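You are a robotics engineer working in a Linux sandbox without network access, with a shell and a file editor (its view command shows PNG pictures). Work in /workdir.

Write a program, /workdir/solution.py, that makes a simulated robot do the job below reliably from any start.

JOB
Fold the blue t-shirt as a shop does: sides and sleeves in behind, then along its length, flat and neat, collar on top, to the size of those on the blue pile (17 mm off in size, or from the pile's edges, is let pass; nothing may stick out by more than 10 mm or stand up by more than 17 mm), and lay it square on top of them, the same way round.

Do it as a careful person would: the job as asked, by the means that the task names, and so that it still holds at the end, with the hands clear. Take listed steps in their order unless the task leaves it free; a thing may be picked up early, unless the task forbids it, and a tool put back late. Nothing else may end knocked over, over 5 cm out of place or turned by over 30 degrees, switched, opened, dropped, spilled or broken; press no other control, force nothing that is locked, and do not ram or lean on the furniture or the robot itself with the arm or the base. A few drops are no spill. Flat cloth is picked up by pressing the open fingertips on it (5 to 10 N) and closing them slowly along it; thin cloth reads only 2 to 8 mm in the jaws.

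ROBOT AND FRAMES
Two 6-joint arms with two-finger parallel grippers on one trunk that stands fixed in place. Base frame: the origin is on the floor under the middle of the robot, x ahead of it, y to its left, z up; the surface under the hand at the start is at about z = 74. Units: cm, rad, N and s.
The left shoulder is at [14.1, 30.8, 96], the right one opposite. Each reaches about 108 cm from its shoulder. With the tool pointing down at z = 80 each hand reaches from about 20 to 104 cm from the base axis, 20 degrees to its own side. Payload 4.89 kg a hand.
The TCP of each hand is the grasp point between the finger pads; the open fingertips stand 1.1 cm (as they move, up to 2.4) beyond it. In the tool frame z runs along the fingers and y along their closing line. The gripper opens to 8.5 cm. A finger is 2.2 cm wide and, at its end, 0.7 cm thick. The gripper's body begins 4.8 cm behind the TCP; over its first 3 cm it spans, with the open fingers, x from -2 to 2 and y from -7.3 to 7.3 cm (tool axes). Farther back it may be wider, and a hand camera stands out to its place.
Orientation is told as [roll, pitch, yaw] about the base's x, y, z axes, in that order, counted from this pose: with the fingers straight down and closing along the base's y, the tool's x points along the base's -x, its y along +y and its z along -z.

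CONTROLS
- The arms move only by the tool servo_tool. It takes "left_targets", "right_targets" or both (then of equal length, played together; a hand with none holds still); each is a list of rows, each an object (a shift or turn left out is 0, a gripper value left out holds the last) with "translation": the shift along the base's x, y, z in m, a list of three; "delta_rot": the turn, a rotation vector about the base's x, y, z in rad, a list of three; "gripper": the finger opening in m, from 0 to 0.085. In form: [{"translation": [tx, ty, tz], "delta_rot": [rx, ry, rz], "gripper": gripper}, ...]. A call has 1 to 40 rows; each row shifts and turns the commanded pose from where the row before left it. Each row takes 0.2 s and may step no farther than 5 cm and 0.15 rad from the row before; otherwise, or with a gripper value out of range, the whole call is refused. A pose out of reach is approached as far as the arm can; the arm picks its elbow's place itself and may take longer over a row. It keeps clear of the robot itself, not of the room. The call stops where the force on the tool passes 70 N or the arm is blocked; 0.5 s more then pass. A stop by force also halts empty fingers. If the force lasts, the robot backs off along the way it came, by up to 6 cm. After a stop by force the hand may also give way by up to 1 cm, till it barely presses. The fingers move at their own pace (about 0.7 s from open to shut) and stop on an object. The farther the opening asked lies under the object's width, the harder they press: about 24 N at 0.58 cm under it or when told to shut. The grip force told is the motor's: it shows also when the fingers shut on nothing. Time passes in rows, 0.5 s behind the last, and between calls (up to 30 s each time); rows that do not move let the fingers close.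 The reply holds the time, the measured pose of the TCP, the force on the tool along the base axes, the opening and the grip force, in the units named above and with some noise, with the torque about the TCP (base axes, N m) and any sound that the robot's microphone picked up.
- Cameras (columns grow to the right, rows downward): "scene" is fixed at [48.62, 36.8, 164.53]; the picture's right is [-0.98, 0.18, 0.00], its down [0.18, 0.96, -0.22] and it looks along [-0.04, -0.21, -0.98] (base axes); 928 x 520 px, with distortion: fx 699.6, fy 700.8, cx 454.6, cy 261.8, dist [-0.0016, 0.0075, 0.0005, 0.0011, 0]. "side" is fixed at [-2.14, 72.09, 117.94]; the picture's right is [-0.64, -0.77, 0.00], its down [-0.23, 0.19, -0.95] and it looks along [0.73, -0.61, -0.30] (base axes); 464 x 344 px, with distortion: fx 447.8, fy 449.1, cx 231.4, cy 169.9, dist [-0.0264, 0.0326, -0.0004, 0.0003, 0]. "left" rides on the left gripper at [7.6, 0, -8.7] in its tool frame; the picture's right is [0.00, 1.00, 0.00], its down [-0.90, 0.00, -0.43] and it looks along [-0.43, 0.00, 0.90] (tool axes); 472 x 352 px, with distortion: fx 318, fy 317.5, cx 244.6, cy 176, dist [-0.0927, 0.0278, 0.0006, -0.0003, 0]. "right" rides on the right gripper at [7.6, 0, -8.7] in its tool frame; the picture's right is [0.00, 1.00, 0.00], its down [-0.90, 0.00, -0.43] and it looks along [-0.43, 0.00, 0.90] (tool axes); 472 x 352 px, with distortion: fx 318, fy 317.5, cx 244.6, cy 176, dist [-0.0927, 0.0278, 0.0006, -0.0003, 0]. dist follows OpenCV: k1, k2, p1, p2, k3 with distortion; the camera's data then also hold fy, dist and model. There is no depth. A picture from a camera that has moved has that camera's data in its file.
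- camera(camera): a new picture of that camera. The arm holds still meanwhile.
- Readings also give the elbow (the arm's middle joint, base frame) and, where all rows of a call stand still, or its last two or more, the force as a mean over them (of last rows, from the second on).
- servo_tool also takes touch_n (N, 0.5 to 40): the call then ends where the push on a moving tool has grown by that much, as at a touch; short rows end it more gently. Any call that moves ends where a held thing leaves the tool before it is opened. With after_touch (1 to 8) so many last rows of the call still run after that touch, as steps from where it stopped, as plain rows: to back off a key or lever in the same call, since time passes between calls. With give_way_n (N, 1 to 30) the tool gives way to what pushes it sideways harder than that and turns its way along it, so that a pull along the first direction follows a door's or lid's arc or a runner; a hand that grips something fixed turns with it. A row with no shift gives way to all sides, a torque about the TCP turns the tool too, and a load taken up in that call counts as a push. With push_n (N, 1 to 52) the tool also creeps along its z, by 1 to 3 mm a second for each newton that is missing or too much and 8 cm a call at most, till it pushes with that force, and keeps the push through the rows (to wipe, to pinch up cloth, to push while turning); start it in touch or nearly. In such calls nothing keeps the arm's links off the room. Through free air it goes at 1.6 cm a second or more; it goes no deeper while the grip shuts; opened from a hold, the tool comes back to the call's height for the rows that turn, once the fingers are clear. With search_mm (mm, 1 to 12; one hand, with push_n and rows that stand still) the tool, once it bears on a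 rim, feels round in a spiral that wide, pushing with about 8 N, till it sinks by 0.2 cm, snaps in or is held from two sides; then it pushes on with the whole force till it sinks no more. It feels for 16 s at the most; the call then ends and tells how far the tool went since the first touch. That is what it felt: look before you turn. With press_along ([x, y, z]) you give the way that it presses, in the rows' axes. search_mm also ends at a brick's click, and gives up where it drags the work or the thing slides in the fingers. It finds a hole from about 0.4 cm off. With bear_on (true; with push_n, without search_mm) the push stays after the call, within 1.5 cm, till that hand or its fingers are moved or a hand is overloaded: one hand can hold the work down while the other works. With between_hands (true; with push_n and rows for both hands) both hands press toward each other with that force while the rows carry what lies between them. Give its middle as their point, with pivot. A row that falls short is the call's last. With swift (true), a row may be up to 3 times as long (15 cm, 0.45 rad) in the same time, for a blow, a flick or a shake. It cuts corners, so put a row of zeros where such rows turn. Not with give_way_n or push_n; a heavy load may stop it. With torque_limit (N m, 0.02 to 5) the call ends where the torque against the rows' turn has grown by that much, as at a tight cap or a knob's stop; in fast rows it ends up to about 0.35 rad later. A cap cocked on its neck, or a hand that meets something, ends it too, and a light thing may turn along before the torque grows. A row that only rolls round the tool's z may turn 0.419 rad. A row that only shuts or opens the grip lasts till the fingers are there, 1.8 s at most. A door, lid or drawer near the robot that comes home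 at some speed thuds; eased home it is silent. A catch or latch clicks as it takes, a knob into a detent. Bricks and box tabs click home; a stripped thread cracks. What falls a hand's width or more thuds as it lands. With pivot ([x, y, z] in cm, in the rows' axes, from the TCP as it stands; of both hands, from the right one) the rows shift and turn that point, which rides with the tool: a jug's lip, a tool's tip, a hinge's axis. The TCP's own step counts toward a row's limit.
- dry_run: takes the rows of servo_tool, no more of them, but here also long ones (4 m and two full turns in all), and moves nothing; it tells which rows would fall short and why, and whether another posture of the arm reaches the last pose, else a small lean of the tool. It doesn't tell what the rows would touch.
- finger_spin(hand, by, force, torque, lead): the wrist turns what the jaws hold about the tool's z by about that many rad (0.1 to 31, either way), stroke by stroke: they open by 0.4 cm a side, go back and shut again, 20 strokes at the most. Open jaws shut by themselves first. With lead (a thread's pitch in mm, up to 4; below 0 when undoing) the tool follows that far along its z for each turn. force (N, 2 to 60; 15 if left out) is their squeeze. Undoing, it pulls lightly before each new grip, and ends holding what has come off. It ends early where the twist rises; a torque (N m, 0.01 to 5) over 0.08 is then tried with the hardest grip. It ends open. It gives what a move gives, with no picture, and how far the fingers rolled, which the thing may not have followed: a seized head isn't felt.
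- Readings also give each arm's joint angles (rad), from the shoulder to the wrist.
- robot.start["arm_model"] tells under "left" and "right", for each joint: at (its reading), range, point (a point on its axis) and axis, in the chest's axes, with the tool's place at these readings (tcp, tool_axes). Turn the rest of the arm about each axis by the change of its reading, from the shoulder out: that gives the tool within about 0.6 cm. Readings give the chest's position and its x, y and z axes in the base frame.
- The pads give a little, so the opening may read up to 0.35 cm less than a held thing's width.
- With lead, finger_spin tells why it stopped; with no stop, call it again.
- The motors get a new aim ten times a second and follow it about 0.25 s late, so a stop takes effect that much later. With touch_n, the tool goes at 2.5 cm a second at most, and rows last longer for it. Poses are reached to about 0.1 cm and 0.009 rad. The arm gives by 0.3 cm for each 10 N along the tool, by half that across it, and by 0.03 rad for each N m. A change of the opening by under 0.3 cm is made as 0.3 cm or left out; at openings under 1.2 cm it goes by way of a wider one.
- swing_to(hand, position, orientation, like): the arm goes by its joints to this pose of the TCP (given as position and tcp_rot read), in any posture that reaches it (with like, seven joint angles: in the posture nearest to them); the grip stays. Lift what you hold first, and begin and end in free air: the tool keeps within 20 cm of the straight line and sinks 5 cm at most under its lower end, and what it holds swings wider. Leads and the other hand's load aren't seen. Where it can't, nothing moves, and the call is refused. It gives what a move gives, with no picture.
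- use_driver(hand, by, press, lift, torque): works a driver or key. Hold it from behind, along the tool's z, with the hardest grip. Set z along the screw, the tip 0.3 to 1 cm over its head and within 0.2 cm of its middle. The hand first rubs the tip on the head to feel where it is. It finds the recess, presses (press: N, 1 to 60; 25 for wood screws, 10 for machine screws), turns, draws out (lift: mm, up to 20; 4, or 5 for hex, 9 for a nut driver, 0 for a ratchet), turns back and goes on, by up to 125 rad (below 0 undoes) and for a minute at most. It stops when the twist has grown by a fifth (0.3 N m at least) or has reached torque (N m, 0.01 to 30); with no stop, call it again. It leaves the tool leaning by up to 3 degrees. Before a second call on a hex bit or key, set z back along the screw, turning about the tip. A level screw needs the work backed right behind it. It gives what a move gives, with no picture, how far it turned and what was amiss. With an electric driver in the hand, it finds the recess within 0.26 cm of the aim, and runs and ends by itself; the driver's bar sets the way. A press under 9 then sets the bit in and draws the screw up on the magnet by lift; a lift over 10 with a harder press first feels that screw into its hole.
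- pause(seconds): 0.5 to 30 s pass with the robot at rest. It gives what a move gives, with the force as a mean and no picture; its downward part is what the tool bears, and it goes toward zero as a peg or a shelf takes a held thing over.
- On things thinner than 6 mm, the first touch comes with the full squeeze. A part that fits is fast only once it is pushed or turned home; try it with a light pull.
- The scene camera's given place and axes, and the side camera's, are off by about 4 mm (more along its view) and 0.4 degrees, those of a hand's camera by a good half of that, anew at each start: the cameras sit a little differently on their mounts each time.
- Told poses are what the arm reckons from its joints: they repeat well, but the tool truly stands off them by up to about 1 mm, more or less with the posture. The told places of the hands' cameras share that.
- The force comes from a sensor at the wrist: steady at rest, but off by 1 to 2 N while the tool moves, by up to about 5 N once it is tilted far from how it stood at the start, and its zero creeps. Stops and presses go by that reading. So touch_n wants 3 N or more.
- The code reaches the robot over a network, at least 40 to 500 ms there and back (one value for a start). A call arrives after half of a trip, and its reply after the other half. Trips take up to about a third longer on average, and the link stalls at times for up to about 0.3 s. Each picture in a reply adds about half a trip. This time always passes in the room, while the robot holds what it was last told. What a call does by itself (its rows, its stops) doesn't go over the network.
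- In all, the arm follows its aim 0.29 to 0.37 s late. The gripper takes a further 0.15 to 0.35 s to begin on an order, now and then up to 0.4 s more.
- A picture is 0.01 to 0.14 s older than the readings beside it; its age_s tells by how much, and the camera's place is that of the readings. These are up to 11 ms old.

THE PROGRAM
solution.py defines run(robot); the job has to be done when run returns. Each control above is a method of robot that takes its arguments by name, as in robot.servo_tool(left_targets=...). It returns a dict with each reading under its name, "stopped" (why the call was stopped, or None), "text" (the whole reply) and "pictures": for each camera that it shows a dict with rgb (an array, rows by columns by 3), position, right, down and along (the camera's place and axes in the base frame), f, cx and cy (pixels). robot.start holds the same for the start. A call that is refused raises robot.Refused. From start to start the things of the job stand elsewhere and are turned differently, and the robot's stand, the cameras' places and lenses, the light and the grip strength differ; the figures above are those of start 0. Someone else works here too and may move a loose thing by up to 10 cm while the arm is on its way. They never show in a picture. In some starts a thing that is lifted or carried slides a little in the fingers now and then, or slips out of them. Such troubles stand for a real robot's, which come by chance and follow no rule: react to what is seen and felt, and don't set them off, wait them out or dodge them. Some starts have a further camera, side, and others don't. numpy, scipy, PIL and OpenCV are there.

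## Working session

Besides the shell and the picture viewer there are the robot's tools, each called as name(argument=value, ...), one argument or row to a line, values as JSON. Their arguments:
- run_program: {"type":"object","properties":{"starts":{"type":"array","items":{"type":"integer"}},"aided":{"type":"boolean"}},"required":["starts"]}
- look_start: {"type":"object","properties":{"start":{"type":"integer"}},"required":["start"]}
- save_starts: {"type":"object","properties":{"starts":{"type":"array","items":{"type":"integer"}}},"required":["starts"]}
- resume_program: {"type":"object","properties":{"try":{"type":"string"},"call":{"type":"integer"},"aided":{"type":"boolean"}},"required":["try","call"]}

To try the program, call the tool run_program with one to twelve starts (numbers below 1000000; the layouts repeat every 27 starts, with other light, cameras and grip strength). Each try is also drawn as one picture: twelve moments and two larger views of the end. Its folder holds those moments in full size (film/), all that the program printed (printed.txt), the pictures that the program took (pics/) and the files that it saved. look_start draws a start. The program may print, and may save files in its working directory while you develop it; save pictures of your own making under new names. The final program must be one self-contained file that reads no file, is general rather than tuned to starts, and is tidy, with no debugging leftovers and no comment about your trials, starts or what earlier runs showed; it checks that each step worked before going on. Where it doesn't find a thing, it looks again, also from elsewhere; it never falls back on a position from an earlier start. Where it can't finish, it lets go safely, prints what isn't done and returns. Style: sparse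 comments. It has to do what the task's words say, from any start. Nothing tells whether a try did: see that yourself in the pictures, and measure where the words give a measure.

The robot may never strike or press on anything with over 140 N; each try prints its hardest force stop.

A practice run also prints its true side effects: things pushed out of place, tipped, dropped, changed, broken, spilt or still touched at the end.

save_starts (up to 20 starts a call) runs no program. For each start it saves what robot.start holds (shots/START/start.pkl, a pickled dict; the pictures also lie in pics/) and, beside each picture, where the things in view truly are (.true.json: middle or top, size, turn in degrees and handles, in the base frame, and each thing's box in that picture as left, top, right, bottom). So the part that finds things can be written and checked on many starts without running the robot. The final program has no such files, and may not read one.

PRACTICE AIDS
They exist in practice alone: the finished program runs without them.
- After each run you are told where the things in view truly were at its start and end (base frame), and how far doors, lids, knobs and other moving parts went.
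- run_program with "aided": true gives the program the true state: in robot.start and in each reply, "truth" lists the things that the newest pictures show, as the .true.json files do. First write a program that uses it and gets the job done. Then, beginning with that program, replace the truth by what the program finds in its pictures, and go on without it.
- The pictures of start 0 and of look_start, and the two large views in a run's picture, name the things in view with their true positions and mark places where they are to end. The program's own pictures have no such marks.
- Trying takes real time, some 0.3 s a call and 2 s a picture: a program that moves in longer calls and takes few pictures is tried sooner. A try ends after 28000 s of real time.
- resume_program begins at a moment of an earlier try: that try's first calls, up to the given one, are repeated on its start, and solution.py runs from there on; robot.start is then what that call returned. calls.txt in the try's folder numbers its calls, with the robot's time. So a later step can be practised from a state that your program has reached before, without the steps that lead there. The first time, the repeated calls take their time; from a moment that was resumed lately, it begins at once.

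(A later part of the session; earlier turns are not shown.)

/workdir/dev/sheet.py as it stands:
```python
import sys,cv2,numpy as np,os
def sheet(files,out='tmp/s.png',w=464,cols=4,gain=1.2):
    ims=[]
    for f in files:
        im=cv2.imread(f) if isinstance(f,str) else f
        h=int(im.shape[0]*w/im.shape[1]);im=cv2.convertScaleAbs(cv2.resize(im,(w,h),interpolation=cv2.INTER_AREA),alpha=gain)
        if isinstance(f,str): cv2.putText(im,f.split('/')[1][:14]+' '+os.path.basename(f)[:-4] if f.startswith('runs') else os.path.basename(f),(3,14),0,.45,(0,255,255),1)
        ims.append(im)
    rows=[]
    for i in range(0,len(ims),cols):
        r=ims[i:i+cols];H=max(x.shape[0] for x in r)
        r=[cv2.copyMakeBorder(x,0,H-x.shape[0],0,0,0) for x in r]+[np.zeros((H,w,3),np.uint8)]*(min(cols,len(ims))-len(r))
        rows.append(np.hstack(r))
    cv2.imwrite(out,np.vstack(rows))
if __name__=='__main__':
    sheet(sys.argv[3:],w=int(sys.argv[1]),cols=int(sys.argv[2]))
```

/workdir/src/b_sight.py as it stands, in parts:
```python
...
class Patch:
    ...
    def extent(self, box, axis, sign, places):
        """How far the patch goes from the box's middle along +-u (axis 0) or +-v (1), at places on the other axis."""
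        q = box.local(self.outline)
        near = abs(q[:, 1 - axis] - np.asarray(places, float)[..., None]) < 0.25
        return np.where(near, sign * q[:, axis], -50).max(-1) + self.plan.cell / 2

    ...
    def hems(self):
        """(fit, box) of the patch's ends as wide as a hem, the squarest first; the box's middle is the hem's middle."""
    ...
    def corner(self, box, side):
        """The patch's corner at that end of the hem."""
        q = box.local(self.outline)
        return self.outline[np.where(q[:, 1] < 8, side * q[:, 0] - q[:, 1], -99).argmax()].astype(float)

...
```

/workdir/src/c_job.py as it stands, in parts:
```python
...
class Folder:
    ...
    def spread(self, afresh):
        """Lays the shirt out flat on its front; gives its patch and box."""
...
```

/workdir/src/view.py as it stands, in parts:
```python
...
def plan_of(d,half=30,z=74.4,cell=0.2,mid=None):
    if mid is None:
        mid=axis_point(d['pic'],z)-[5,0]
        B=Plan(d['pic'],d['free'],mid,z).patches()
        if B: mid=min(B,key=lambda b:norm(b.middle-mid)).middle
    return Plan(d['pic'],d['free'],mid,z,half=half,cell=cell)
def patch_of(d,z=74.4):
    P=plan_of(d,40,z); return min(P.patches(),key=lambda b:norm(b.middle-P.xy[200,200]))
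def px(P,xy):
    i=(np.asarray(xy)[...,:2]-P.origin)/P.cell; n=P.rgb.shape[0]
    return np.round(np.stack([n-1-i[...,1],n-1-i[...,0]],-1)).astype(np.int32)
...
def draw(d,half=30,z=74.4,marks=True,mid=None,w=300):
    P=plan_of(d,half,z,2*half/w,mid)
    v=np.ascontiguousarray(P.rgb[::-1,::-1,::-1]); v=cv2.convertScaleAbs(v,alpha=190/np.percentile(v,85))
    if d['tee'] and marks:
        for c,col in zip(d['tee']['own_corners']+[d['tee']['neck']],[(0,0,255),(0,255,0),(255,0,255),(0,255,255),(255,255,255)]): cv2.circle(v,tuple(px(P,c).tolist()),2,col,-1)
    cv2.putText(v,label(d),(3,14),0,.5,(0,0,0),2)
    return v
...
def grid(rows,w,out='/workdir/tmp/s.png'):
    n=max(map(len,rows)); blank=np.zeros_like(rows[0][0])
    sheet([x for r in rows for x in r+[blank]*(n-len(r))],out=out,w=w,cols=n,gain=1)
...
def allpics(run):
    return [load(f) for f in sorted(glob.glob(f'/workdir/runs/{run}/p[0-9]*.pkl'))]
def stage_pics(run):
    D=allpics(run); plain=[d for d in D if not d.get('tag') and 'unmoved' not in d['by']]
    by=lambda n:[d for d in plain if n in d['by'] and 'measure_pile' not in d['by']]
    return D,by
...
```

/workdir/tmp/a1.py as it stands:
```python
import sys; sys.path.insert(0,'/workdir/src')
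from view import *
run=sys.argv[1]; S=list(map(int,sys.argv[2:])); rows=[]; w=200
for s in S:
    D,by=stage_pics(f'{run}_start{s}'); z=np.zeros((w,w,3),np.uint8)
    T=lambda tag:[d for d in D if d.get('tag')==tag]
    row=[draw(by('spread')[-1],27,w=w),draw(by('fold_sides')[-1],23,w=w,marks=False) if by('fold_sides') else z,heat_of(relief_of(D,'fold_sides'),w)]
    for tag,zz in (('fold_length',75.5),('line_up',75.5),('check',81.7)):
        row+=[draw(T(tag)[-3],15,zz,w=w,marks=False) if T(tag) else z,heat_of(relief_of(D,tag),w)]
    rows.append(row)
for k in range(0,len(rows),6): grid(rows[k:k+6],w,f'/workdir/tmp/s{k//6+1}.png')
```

View /workdir/tmp/s1.png

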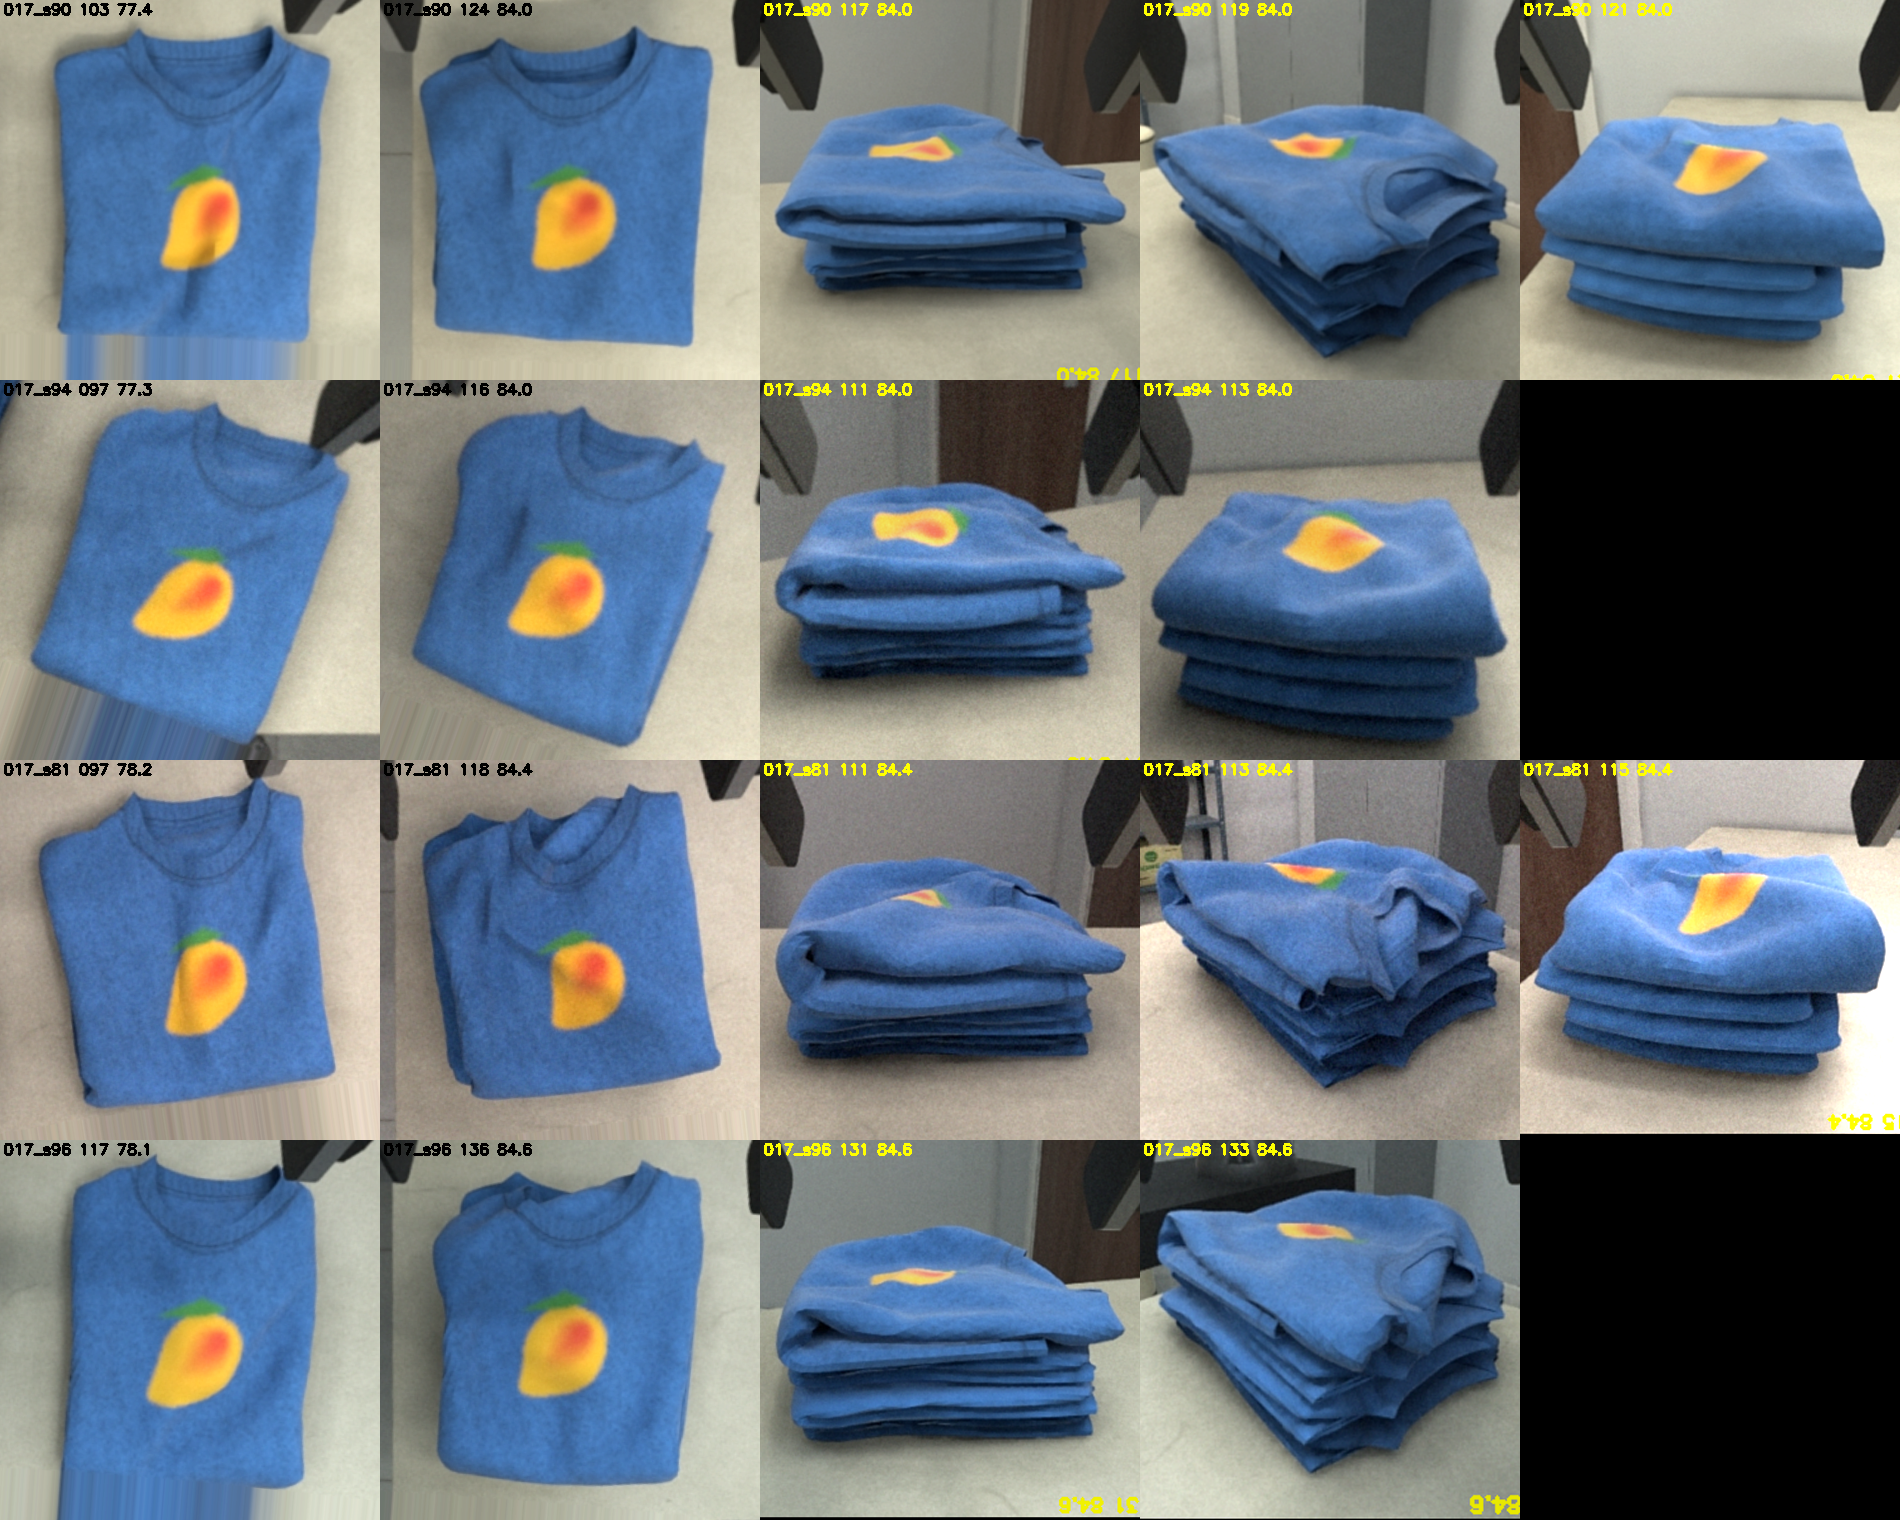

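```bash
cd /workdir; python3 - <<'E'
import sys; sys.path.insert(0,'/workdir/src')
from view import *
D=allpics('017_start90')
import json
print(json.dumps(D[-1]['truth'],indent=0)[:2500].replace('\n',' '))
E
python3 tmp/a1.py 017 90 94 81 96 106 85; ls runs/017_start90 | head -30 | tr '\n' ' '; tail -40 runs/017_start90/calls.txt
```

```text
[ { "name": "blue t-shirt", "centre": [ 46.8, 83.6, 81.4 ], "corners": [ [ 36.1, 74.9, 82.0 ], [ 57.6, 73.0, 80.9 ], [ 55.4, 95.0, 80.4 ], [ 37.6, 93.3, 82.3 ] ], "top_z": 84.0, "own_corners": [ [ 54.6, 86.9, 81.3 ], [ 53.9, 80.1, 81.2 ], [ 53.2, 81.9, 81.9 ], [ 51.0, 90.5, 81.3 ] ], "lies_open": 0.3, "neck": [ 58.0, 83.6, 80.4 ] }, { "name": "folded blue t-shirt", "centre": [ 48.0, 85.1, 79.2 ], "size": [ 18.9, 22.9, 2.1 ], "yaw": -96.0, "tilt": 0, "foot_top_z": [ 78.2, 80.2 ] } ]
calls.txt film film.png log.txt p002.pkl p003.pkl p005.pkl p007.pkl p009.pkl p011.pkl p013.pkl p022.pkl p024.pkl p032.pkl p034.pkl p036.pkl p042.pkl p044.pkl p046.pkl p052.pkl p055.pkl p055.rel p057.pkl p059.pkl p061.pkl p063.pkl p065.pkl p072.pkl p072.rel p074.pkl 94 214.3 s camera
95 216.7 s servo_tool
96 217.0 s camera
97 218.9 s servo_tool
98 220.2 s servo_tool
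99 220.7 s camera
100 222.4 s servo_tool
101 222.7 s camera
102 224.4 s servo_tool
103 224.7 s camera
104 226.6 s servo_tool
105 227.1 s camera
106 228.8 s servo_tool
107 229.1 s camera
108 231.4 s servo_tool
109 231.7 s camera
110 233.7 s servo_tool
111 236.1 s servo_tool
112 240.7 s servo_tool
113 244.6 s servo_tool
114 246.6 s servo_tool
115 246.9 s camera
116 250.8 s servo_tool
117 251.0 s camera
118 254.2 s servo_tool
119 254.4 s camera
120 259.5 s servo_tool
121 259.8 s camera
122 262.5 s servo_tool
123 263.9 s servo_tool
124 264.2 s camera
125 265.9 s servo_tool
126 266.3 s camera
127 268.0 s servo_tool
128 268.4 s camera
129 270.3 s servo_tool
130 270.5 s camera
131 272.3 s servo_tool
132 272.5 s camera
133 275.1 s servo_tool
```

View /workdir/tmp/s1.png

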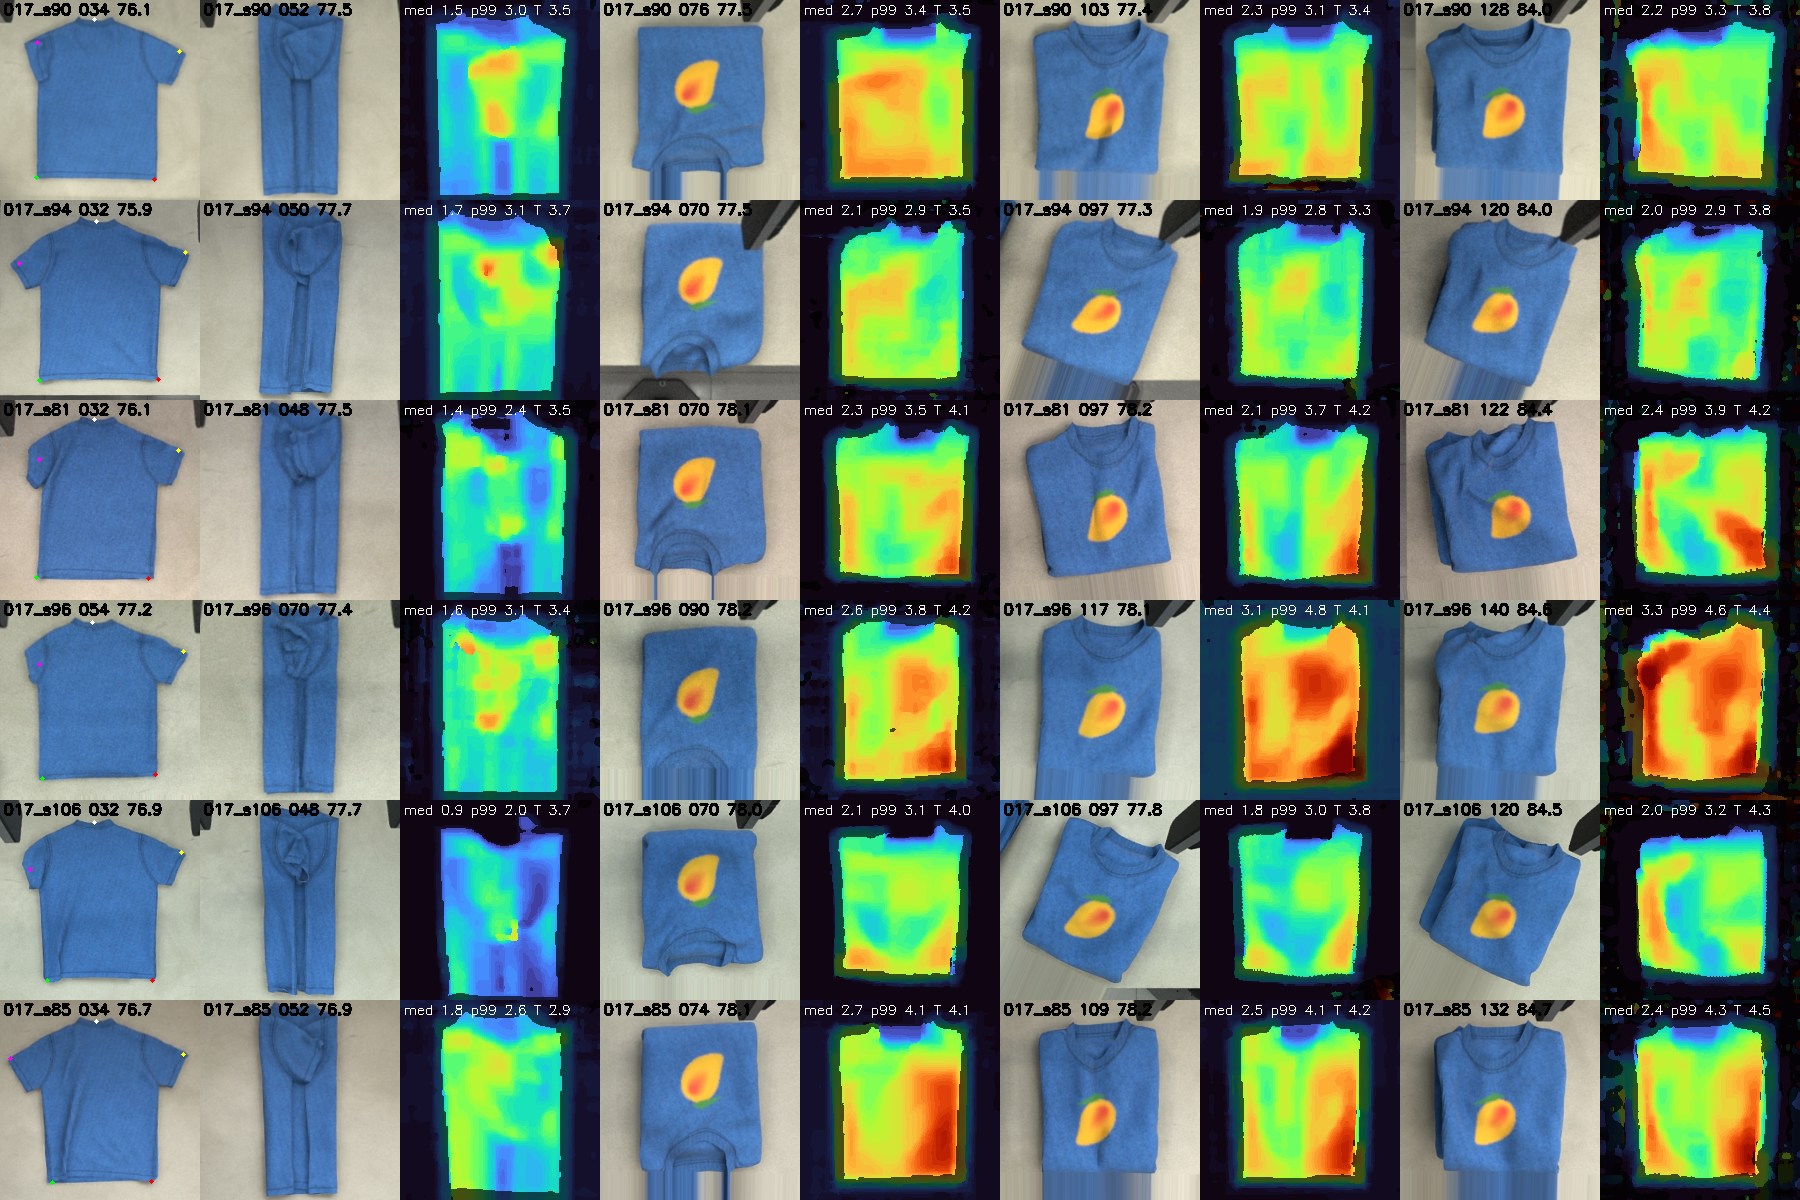

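```bash
cd /workdir; for r in runs/016_* runs/017_*; do echo "== $r"; grep -E "span|flat\?|spread|trouble|again" $r/log.txt | cut -c8-130 | head -14; done 2>/dev/null | head -230
```

```text
== runs/016_start54
spread 0 331.0 [] None
span 28.2
spread 1 1198.32 [0.94, 0.83, 0.8] None
flat? 29.3 42.15 [0.79, 0.84, 0.89, 0.99, 0.95, 0.89] [19.91, 20.82] 1198.32
span 27.86
spread 2 1393.04 [0.96, 0.82, 0.8] None
flat? 30.4 42.51 [0.91, 0.94, 0.96, 1.0, 0.97, 0.93] [24.16, 23.25] 1393.04
== runs/016_start56
spread 0 337.92 [] None
span 27.07
spread 1 1204.0 [0.92, 0.81, 0.81] None
flat? 29.92 42.24 [0.84, 0.9, 0.96, 0.99, 0.94, 0.84] [18.91, 21.24] 1204.0
span 31.37
trouble the shirt slipped from the fingers or the arm was stopped
spread 2 492.28 [0.33] None
span 47.05
spread 3 940.72 [0.77, 0.76, 0.76] None
span 21.18
spread 4 1054.88 [0.81, 0.78, 0.76] None
span 20.98
spread 5 1022.6 [0.83, 0.82, 0.76] None
span 21.93
== runs/016_start57
spread 0 345.44 [] None
span 29.0
spread 1 1260.12 [0.94, 0.8, 0.79] None
flat? 30.25 42.77 [0.84, 0.88, 0.92, 1.01, 0.96, 0.89] [20.45, 21.34] 1260.12
span 29.94
spread 2 1469.84 [0.96, 0.75, 0.75] None
flat? 31.9 43.86 [0.93, 0.98, 1.02, 1.02, 1.0, 0.95] [22.46, 23.72] 1469.84
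== runs/016_start58
spread 0 333.44 [] None
span 28.18
spread 1 1199.32 [0.91, 0.82, 0.79] None
flat? 29.89 42.17 [0.82, 0.87, 0.91, 0.99, 0.94, 0.87] [18.32, 20.97] 1199.32
span 29.36
spread 2 1242.28 [0.89, 0.86, 0.83] None
flat? 30.8 38.56 [0.82, 0.85, 0.88, 0.88, 0.89, 0.85] [22.29, 20.88] 1242.28
spread 3 1196.2 [0.91, 0.84, 0.82] None
flat? 31.31 36.74 [0.77, 0.81, 0.85, 0.85, 0.85, 0.79] [21.22, 22.44] 1196.2
span 30.33
spread 4 1143.44 [0.86, 0.86, 0.81] None
flat? 33.42 38.58 [0.75, 0.9, 0.9, 0.84, 0.77, 0.73] [18.32, 16.81] 1143.44
span 27.99
spread 5 1240.56 [0.88, 0.81, 0.75] None
== runs/016_start60
spread 0 339.84 [] None
span 28.11
spread 1 1203.8 [0.92, 0.85, 0.82] None
flat? 30.03 42.71 [0.84, 0.88, 0.93, 1.01, 0.97, 0.84] [18.34, 20.91] 1203.8
span 28.71
spread 2 1444.12 [0.94, 0.81, 0.79] None
flat? 31.62 43.16 [0.92, 0.96, 1.0, 1.02, 0.98, 0.94] [24.74, 23.67] 1444.12
== runs/016_start62
spread 0 341.84 [] None
span 26.86
spread 1 1112.88 [0.86, 0.85, 0.82] None
span 28.23
spread 2 1241.76 [0.9, 0.83, 0.79] None
flat? 29.46 43.25 [0.8, 0.85, 0.91, 0.99, 1.02, 0.92] [23.31, 20.9] 1241.76
span 26.31
spread 3 1404.2 [0.95, 0.8, 0.76] None
flat? 31.21 43.77 [0.92, 0.97, 1.0, 1.02, 1.0, 0.95] [20.53, 22.99] 1404.2
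== runs/016_start63
spread 0 331.36 [] None
span 28.49
spread 1 1243.24 [0.92, 0.83, 0.8] None
flat? 29.48 41.93 [0.83, 0.89, 0.94, 0.99, 0.95, 0.91] [20.83, 20.55] 1243.24
span 28.82
spread 2 1426.36 [0.94, 0.75, 0.74] None
flat? 31.4 43.13 [0.91, 0.95, 1.0, 1.01, 0.98, 0.94] [24.46, 23.53] 1426.36
== runs/016_start65
spread 0 345.92 [] None
span 28.75
spread 1 1225.12 [0.9, 0.81, 0.81] None
flat? 30.01 42.29 [0.82, 0.87, 0.92, 1.0, 0.95, 0.88] [19.9, 21.69] 1225.12
span 29.77
spread 2 1346.36 [0.94, 0.82, 0.77] None
flat? 31.6 42.7 [0.92, 0.92, 0.94, 1.01, 0.96, 0.93] [23.73, 19.88] 1346.36
span 30.07
spread 3 1332.56 [0.99, 0.8, 0.74] None
flat? 32.41 42.83 [0.92, 0.93, 0.98, 1.0, 0.97, 0.92] [19.15, 17.44] 1332.56
== runs/016_start67
spread 0 337.92 [] None
span 27.3
spread 1 1198.28 [0.93, 0.82, 0.81] None
flat? 29.32 42.11 [0.82, 0.87, 0.92, 0.99, 0.93, 0.88] [19.47, 20.7] 1198.28
trouble the shirt slipped from the fingers or the arm was stopped
spread 2 270.64 [] None
span 38.86
spread 3 737.12 [0.76, 0.72] [89.96, -12.01]
span 33.7
spread 4 983.8 [0.92, 0.92, 0.8] None
flat? 34.03 34.08 [0.74, 0.64, 0.65, 0.67, 0.68, 0.68] [16.16, 16.28] 983.8
span 37.76
spread 5 1076.44 [0.93, 0.82, 0.82] None
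flat? 29.97 37.61 [0.88, 0.86, 0.83, 0.81, 0.8, 0.78] [20.8, 15.99] 1076.44
== runs/016_start69
spread 0 337.36 [] None
span 27.22
spread 1 1179.72 [0.89, 0.81, 0.81] None
flat? 30.28 41.8 [0.81, 0.86, 0.92, 0.99, 0.95, 0.86] [18.34, 20.55] 1179.72
span 28.86
spread 2 1418.48 [0.96, 0.81, 0.77] None
flat? 31.72 43.09 [0.91, 0.95, 0.98, 1.01, 0.98, 0.94] [23.68, 23.79] 1418.48
== runs/016_start77
spread 0 342.88 [] None
span 28.59
spread 1 1247.88 [0.92, 0.81, 0.8] None
flat? 30.01 42.34 [0.83, 0.87, 0.9, 0.99, 0.96, 0.9] [23.18, 20.32] 1247.88
span 29.86
spread 2 1364.76 [0.94, 0.74, 0.68] None
flat? 31.91 43.59 [0.92, 0.96, 1.01, 1.01, 0.99, 0.95] [20.58, 17.48] 1364.76
== runs/016_start79
spread 0 334.04 [] None
span 28.94
spread 1 1220.32 [0.93, 0.81, 0.8] None
flat? 29.27 42.57 [0.83, 0.86, 0.91, 1.0, 0.96, 0.89] [21.45, 20.33] 1220.32
span 29.18
spread 2 1384.64 [0.96, 0.82, 0.72] None
flat? 31.7 43.11 [0.92, 0.97, 1.01, 1.0, 0.98, 0.94] [21.24, 18.95] 1384.64
== runs/017_start104
spread 0 335.08 [] 0 None 17.28
span 27.27 1 False
spread 1 1166.64 [0.91, 0.82, 0.82] 0.91 None 10.05
flat? 29.55 41.77 [0.81, 0.86, 0.9, 0.98, 0.92, 0.85] [17.06, 21.38] 1166.64
span 25.58 -1 True
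spread 2 1285.16 [0.97, 0.83, 0.74] 0.97 None 8.45
flat? 30.4 42.5 [0.91, 0.94, 0.99, 0.99, 0.97, 0.93] [18.2, 18.4] 1285.16
again: the folded shirt isn't of the pile's size and shape
spread 0 408.92 [] 0 [75.05, 30.55] 24.49
span 28.65 1 False
spread 1 729.48 [0.79, 0.78] 0.79 None 20.65
span 35.29 1 False
spread 2 1271.32 [0.91, 0.75, 0.74] 0.91 [71.1, 5.14] 9.05
flat? 27.39 42.54 [0.94, 0.97, 1.0, 0.95, 0.94, 0.88] [24.38, 19.13] 1271.32
== runs/017_start106
spread 0 328.52 [] 0 None 19.39
span 27.69 1 False
spread 1 1155.28 [0.94, 0.83, 0.82] 0.94 None 12.05
flat? 29.38 41.54 [0.8, 0.85, 0.89, 0.98, 0.92, 0.84] [18.17, 20.95] 1155.28
span 27.17 -1 True
spread 2 1362.2 [0.97, 0.82, 0.75] 0.97 None 10.45
flat? 30.51 42.4 [0.91, 0.95, 0.99, 0.99, 0.97, 0.92] [20.29, 23.35] 1362.2
== runs/017_start81
spread 0 335.6 [] 0 None 22.25
span 28.95 1 False
spread 1 1185.52 [0.93, 0.82, 0.8] 0.93 None 11.65
flat? 29.48 42.24 [0.79, 0.85, 0.89, 0.99, 0.96, 0.9] [19.97, 20.59] 1185.52
span 28.84 -1 True
spread 2 1388.36 [0.94, 0.74, 0.71] 0.94 None 10.05
flat? 31.24 43.81 [0.93, 0.98, 1.01, 1.02, 1.0, 0.94] [19.78, 21.82] 1388.36
== runs/017_start83
spread 0 326.16 [] 0 None 17.19
span 27.55 1 False
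spread 1 1184.64 [0.94, 0.83, 0.79] 0.94 None 6.15
flat? 29.4 41.4 [0.83, 0.88, 0.92, 0.97, 0.92, 0.85] [20.29, 20.16] 1184.64
span 27.72 -1 True
spread 2 1369.4 [0.94, 0.82, 0.74] 0.94 None 3.55
flat? 30.42 43.38 [0.91, 0.97, 1.01, 1.02, 0.99, 0.94] [20.51, 22.92] 1369.4
again: the folded shirt isn't of the pile's size and shape
spread 0 362.04 [] 0 [67.43, -0.24] -1.22
spread 1 368.92 [] 0 [80.38, 0.29] 11.75
spread 2 371.6 [] 0 [80.85, -0.48] 11.42
trouble the shirt slipped from the fingers or the arm was stopped
spread 3 367.88 [] 0 [76.49, 2.7] 7.75
span 28.69 1 False
== runs/017_start84
spread 0 337.16 [] 0 None 19.91
span 27.52 1 False
spread 1 1178.64 [0.92, 0.82, 0.81] 0.92 None 12.85
flat? 29.24 41.95 [0.82, 0.87, 0.92, 0.99, 0.93, 0.88] [18.07, 20.74] 1178.64
span 26.97 -1 True
spread 2 1411.48 [0.96, 0.8, 0.74] 0.96 None 10.67
flat? 30.33 43.27 [0.92, 0.96, 1.0, 1.01, 0.99, 0.95] [24.74, 22.66] 1411.48
again: the folded shirt isn't of the pile's size and shape
spread 0 414.2 [] 0 [45.34, 1.13] 6.77
trouble the shirt slipped from the fingers or the arm was stopped
spread 1 415.0 [] 0 [43.59, 3.38] 6.05
span 27.95 1 False
spread 2 736.68 [0.95, 0.76, 0.74] 0.95 None 24.65
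span 22.89 -1 True
== runs/017_start85
spread 0 336.4 [] 0 None 12.93
span 27.71 1 False
spread 1 1196.68 [0.93, 0.84, 0.84] 0.93 None 8.85
flat? 29.63 42.94 [0.83, 0.87, 0.92, 1.01, 0.95, 0.88] [18.36, 20.6] 1196.68
span 25.8 -1 True
spread 2 1421.0 [0.94, 0.78, 0.77] 0.94 None 7.48
flat? 30.23 43.99 [0.93, 0.98, 1.02, 1.04, 0.99, 0.95] [24.25, 23.78] 1421.0
== runs/017_start87
spread 0 338.0 [] 0 None 18.44
span 28.38 1 False
spread 1 1247.04 [0.93, 0.8, 0.79] 0.93 None 11.05
flat? 30.26 42.45 [0.83, 0.88, 0.93, 1.0, 0.96, 0.92] [19.46, 21.14] 1247.04
span 28.5 -1 True
spread 2 1386.44 [0.94, 0.83, 0.8] 0.94 None -0.72
spread 3 1335.08 [0.94, 0.84, 0.76] 0.94 None 8.25
flat? 31.83 40.4 [0.86, 0.9, 0.93, 0.94, 0.95, 0.88] [24.13, 22.4] 1335.08
span 30.41 -1 True
spread 4 1400.6 [0.95, 0.81, 0.75] 0.95 None 9.25
flat? 31.85 43.26 [0.92, 0.96, 0.98, 1.0, 0.99, 0.95] [20.0, 23.08] 1400.6
== runs/017_start89
spread 0 338.0 [] 0 None 19.42
span 29.17 1 False
spread 1 1162.96 [0.85, 0.81, 0.8] 0.85 None 10.65
span 28.63 -1 True
spread 2 1344.6 [0.87, 0.82, 0.82] 0.87 None -1.23
spread 3 1253.88 [0.95, 0.82, 0.82] 0.95 None 7.65
flat? 30.21 41.35 [0.78, 0.85, 0.92, 0.98, 0.94, 0.91] [24.28, 20.03] 1253.88
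trouble the shirt slipped from the fingers or the arm was stopped
spread 4 1212.44 [0.82, 0.74, 0.73] 0.82 None 1.67
span 30.32 -1 True
spread 5 1275.8 [0.87, 0.84, 0.78] 0.87 None 8.45
flat? 28.46 40.88 [0.86, 0.89, 0.91, 0.93, 0.93, 0.92] [28.04, 19.61] 1275.8
span 22.99 1 False
spread 6 1123.24 [0.83, 0.83, 0.77] 0.83 None 5.05
== runs/017_start90
spread 0 337.0 [] 0 None 11.22
span 28.24 1 False
spread 1 1186.24 [0.94, 0.82, 0.8] 0.94 None 17.65
flat? 29.63 41.01 [0.82, 0.87, 0.91, 0.96, 0.92, 0.85] [19.9, 21.3] 1186.24
span 30.31 -1 True
spread 2 1406.52 [0.98, 0.75] 0.98 None 6.63
flat? 32.2 43.11 [0.93, 0.97, 1.01, 1.01, 0.98, 0.94] [18.78, 23.63] 1406.52
== runs/017_start92
spread 0 347.76 [] 0 None 9.06
span 28.81 1 False
spread 1 1223.04 [0.92, 0.84, 0.8] 0.92 None 10.65
```

```bash
cd /workdir; python3 - <<'E'
import sys; sys.path.insert(0,'/workdir/src')
from view import *
rows=[];w=320
for s in (90,94,81,106,85,92):
    D,by=stage_pics(f'017_start{s}')
    sp=by('spread')
    rows.append([draw(sp[1],27,w=w),draw(sp[2],27,w=w)])
R=[rows[0]+rows[1]+rows[2],rows[3]+rows[4]+rows[5]]
grid(R,w,'/workdir/tmp/s1.png')
E
```

```text
(no output)
```

View /workdir/tmp/s1.png

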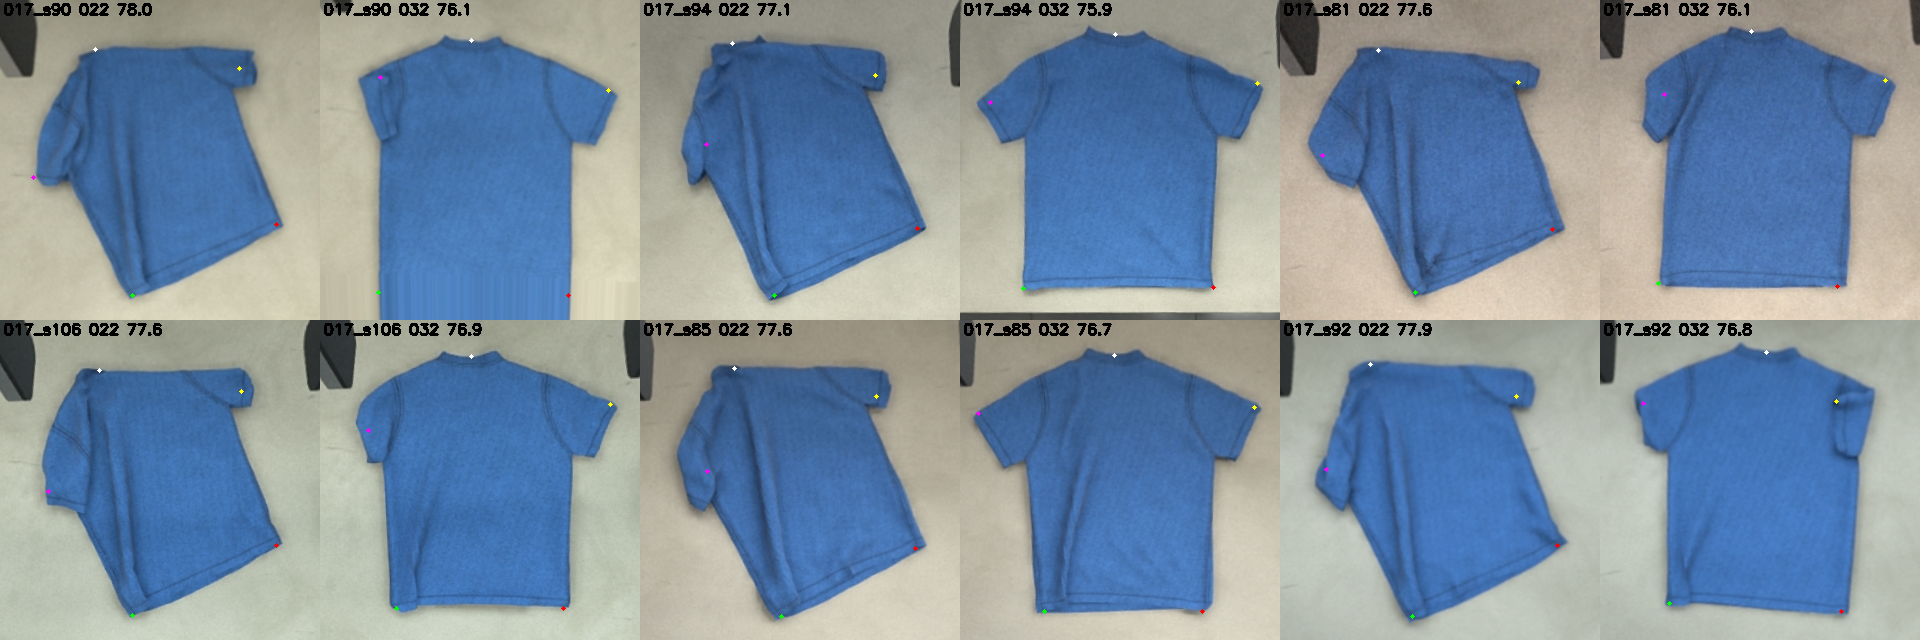

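```bash
cd /workdir; python3 - <<'E'
import sys; sys.path.insert(0,'/workdir/src')
from view import *
rows=[];w=300
top=[];bot=[]
for s in (90,94,81,106,85,92,104,84,83,96,87,89):
    D,by=stage_pics(f'017_start{s}')
    sp=by('spread')
    d=sp[1]; p=patch_of(d); fit,hem=p.hems()[0]
    c=p.corner(hem,1)
    v=draw(d,9,mid=c+5*hem.along-2*hem.across,w=w,z=74.8)
    g=cv2.cvtColor(v,cv2.COLOR_BGR2GRAY).astype(np.float32); m=np.median(g[120:180,150:200])
    v=cv2.cvtColor(np.uint8(np.clip((g/m-.55)*300,0,255)),cv2.COLOR_GRAY2BGR)
    P=plan_of(d,9,74.8,18/w,c+5*hem.along-2*hem.across)
    cv2.circle(v,tuple(px(P,d['tee']['own_corners'][1]).tolist()),3,(0,255,0),-1)
    cv2.circle(v,tuple(px(P,c-1.9*hem.across).tolist()),3,(0,0,255),-1)
    b=p.spread(hem); rowsv=np.array([2,4,7,10,14,18,22])
    print(s,round(hem.width,1),np.round(p.extent(b,0,1,rowsv)+p.extent(b,0,-1,rowsv),1), end='  ')
    d=sp[2]; p=patch_of(d); fit,hem=p.hems()[0]; b=p.spread(hem)
    print(round(hem.width,1),np.round(p.extent(b,0,1,rowsv)+p.extent(b,0,-1,rowsv),1))
    top.append(v)
grid([top[:6],top[6:]],w,'/workdir/tmp/s1.png')
E
```

```text
90 27.9 [28.7 29.  29.  29.3 29.7 30.  30.8]  31.6 [32.  32.2 32.2 32.2 32.2 32.2 32. ]
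94 28.5 [29.5 29.9 30.  29.7 29.7 29.6 29.9]  30.8 [31.6 31.2 31.4 31.6 31.8 32.  32. ]
81 27.0 [27.9 28.2 28.6 29.2 29.5 29.7 31.9]  29.8 [31.2 31.2 31.4 31.2 31.  30.8 30.8]
106 28.1 [28.7 28.7 28.9 29.3 29.5 29.8 32.1]  29.4 [30.  30.2 30.2 30.4 30.8 31.2 31.6]
85 27.7 [28.7 28.8 29.1 29.5 29.5 29.7 30.2]  28.0 [29.8 29.8 30.2 30.  30.2 30.4 31. ]
92 29.0 [29.7 29.4 29.4 29.7 30.1 30.5 31. ]  30.1 [30.6 30.6 30.8 31.2 31.6 31.8 32. ]
104 26.7 [27.6 28.2 28.8 29.4 29.7 30.2 31.7]  29.0 [30.2 30.2 30.2 30.2 30.4 30.6 30.4]
84 27.7 [28.3 28.  28.2 28.8 29.3 29.6 32.2]  28.8 [29.8 29.8 30.  30.2 30.6 31.4 32. ]
83 27.8 [28.4 28.8 28.8 29.2 29.5 29.7 30.8]  29.2 [30.  30.4 30.4 30.2 30.4 30.6 31. ]
96 27.6 [28.2 28.3 28.6 29.1 29.5 29.9 30.3]  27.7 [27.6 28.2 33.8 35.6 36.7 36.8 38.5]
87 28.9 [29.6 29.7 29.9 30.2 30.3 30.8 31.4]  30.0 [31.8 31.7 31.7 31.9 31.9 31.9 38.7]
89 28.0 [24.1 28.9 28.8 29.5 30.1 30.3 32.2]  28.8 [29.8 30.2 30.6 31.  31.  31.  41.6]
```

View /workdir/tmp/s1.png

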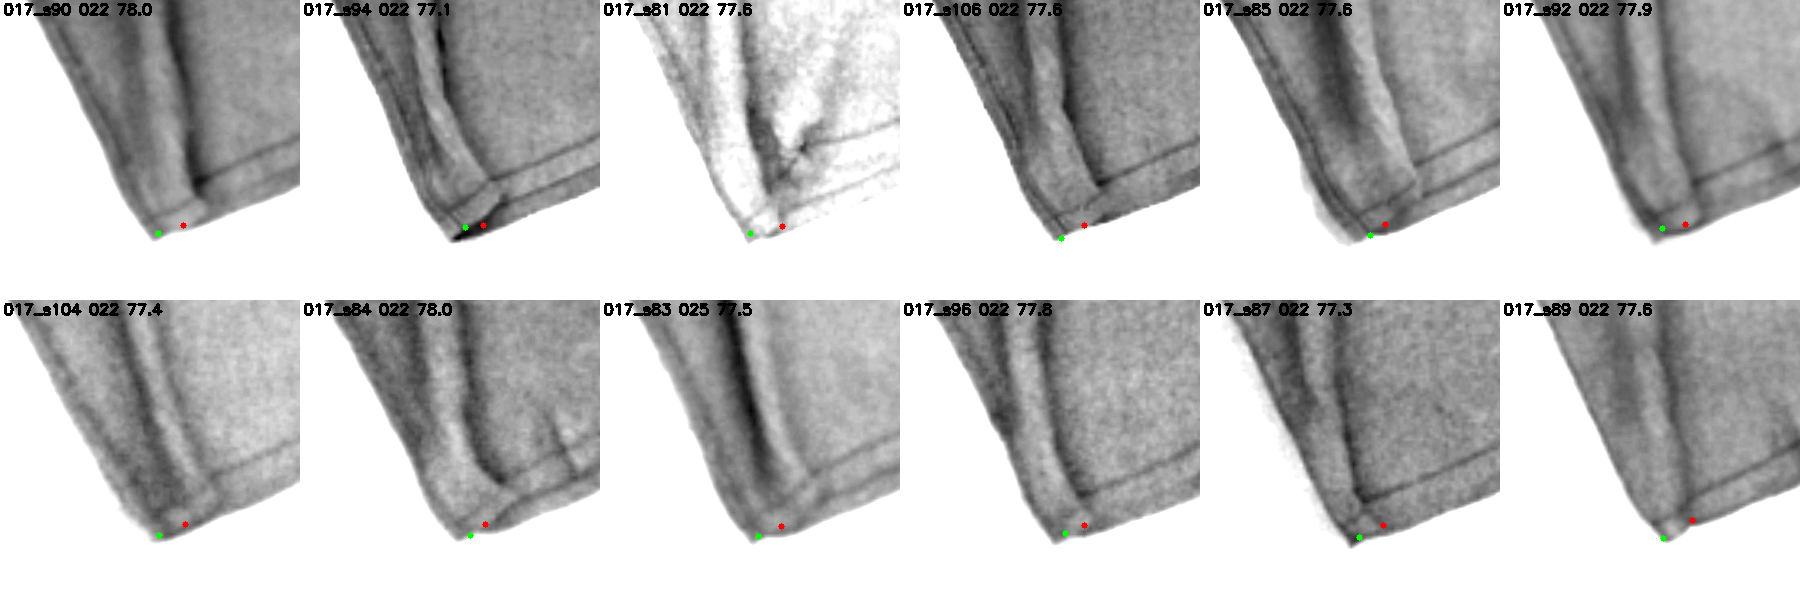

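```bash
cd /workdir; grep -n "" runs/017_start84/log.txt | sed -n 38,70p | cut -c1-230; python3 - <<'E'
import sys; sys.path.insert(0,'/workdir/src')
from view import *
rows=[];w=250
for s in (84,85,104,90,94,87,92,106):
    D,by=stage_pics(f'017_start{s}')
    F=by('fold_side'); k=int(F[0]['f'][-7:-4])
    sp=[d for d in by('spread') if int(d['f'][-7:-4])<k][-1]
    p=patch_of(sp); m=p.middle+[5,0]
    rows.append([draw(d,25 if i==0 else 19,w=w,mid=m if i else p.middle) for i,d in enumerate([sp]+F[:2])])
grid([rows[i]+rows[i+1] for i in range(0,8,2)],w,'/workdir/tmp/s1.png')
E
```

```text
38:[ 602] #28 t=58.8 n=11 {'touch_n': 3.5} ('l', [51.85, 13.91, 117.7], 0.24, [-0.6, -3.0, 0.1]) ('r', [51.89, -13.86, 117.78], 0.32, [-0.3, 2.4, -0.2]) stopped in row 9 (right hand): the force on the tool changed by as much as wa
39:[ 602] span 26.97 -1 True
40:[ 684] #29 t=66.1 n=33  ('l', [36.02, 13.51, 77.04], 0.24, [0.6, -1.8, 1.0]) ('r', [36.1, -13.49, 76.99], 0.28, [0.4, 2.0, 0.3])
41:[ 715] #30 t=70.3 n=14  ('l', [31.99, 13.43, 82.95], 3.04, [-0.6, -0.3, 0.2]) ('r', [31.92, -13.54, 83.0], 3.0, [-0.2, -0.3, 0.0])
42:[ 720] #31 t=73.9 n=14  ('l', [54.63, 4.29, 127.86], 8.52, [-0.1, 0.4, 0.3]) ('r', [42.1, -48.0, 112.07], 8.52, [0.4, -0.5, -0.1])
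43:[ 722] #32 pic left ([57.6, 0.6, 74.4], 76.3)
44:[ 723] #33 t=75.2 n=2  ('l', [53.29, 7.18, 132.11], 8.52, [-0.8, 0.1, 0.3]) ('r', [41.94, -47.34, 111.99], 8.52, [0.4, 0.1, -0.1])
45:[ 725] #34 pic left ([57.6, 0.6, 74.4], 76.3)
46:[ 725] spread 2 1411.48 [0.96, 0.8, 0.74] 0.96 None 10.67
47:[ 725] flat? 30.33 43.27 [0.92, 0.96, 1.0, 1.01, 0.99, 0.95] [24.74, 22.66] 1411.48
48:[ 725] beyond 1 [6.97, 16.07]
49:[ 730] #35 t=80.0 n=17  ('l', [67.65, 24.25, 82.48], 2.84, [-0.1, 0.1, 0.8]) ('r', [37.57, 15.65, 82.47], 2.8, [-0.3, -0.2, -0.1])
50:[ 733] #36 pic right ([57.6, 0.6, 74.4], 76.3)
51:[ 733] changed 0.03 2053
52:[ 738] #37 t=81.4 n=3  ('r', [37.63, 15.66, 76.76], 2.8, [-0.5, 0.3, 0.3]) ('l', [67.7, 24.17, 76.7], 2.84, [-0.4, 0.0, 1.3])
53:[ 761] #38 t=83.5 n=7  ('r', [37.72, 14.61, 76.58], 0.28, [-0.7, 1.6, 2.5]) ('l', [67.79, 23.12, 76.6], 0.2, [-0.6, 0.6, 3.6])
54:[ 814] #39 t=87.9 n=18  ('r', [37.07, 2.59, 77.31], 0.28, [1.0, -1.4, 1.9]) ('l', [67.4, -7.05, 77.22], 0.2, [0.8, -0.7, 0.6])
55:[ 853] #40 t=92.0 n=14  ('r', [36.95, -0.53, 82.41], 2.96, [0.1, 0.0, -0.2]) ('l', [67.52, -10.07, 82.47], 3.0, [0.2, -0.3, 0.5])
56:[ 857] #41 t=95.6 n=14  ('l', [58.07, 2.31, 121.62], 8.48, [0.1, -0.1, 0.8]) ('r', [41.94, -47.74, 112.03], 8.52, [0.2, 0.2, 0.1])
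57:[ 859] #42 pic left ([57.2, -2.9, 74.6], 76.6)
58:[ 863] #43 t=98.6 n=10  ('l', [42.01, 43.71, 112.02], 8.48, [-0.3, -0.8, 0.5]) ('r', [56.61, -7.2, 125.67], 8.52, [0.1, -1.2, -0.3])
59:[ 864] #44 pic right ([57.2, -2.9, 74.6], 76.6)
60:[ 864] kept [0.67, 0.47] 0.51
61:[ 864] beyond 1 [-0.51, -0.42]
62:[ 864] first crease 0.0 -0.81
63:[ 864] beyond -1 [6.81, 13.38]
64:[ 869] #45 t=103.0 n=16  ('l', [36.39, -14.17, 82.57], 2.76, [-0.5, -0.1, 1.0]) ('r', [65.82, -22.57, 82.56], 2.76, [-0.3, -0.2, 0.1])
65:[ 871] #46 pic left ([57.2, -2.9, 74.6], 76.6)
66:[ 871] changed 0.03 2039
67:[ 877] #47 t=104.4 n=3  ('l', [36.52, -14.04, 76.7], 2.76, [0.0, -0.7, 0.9]) ('r', [65.89, -22.37, 76.71], 2.76, [0.2, -0.3, 0.5])
68:[ 897] #48 t=106.5 n=7  ('l', [36.66, -12.95, 76.57], 0.24, [-0.2, -2.0, 5.7]) ('r', [65.99, -21.33, 76.55], 0.2, [-0.3, -2.0, 5.0])
69:[ 930] #49 t=109.8 n=13  ('l', [36.83, -1.34, 77.25], 0.24, [-0.5, 0.5, 1.5]) ('r', [67.67, 3.4, 77.38], 0.2, [-1.4, 1.1, 0.4])
70:[ 970] #50 t=113.5 n=13  ('l', [37.05, 1.75, 82.4], 3.04, [-0.4, -0.7, 0.5]) ('r', [68.03, 6.43, 82.37], 3.0, [0.0, -0.5, 0.2])
```

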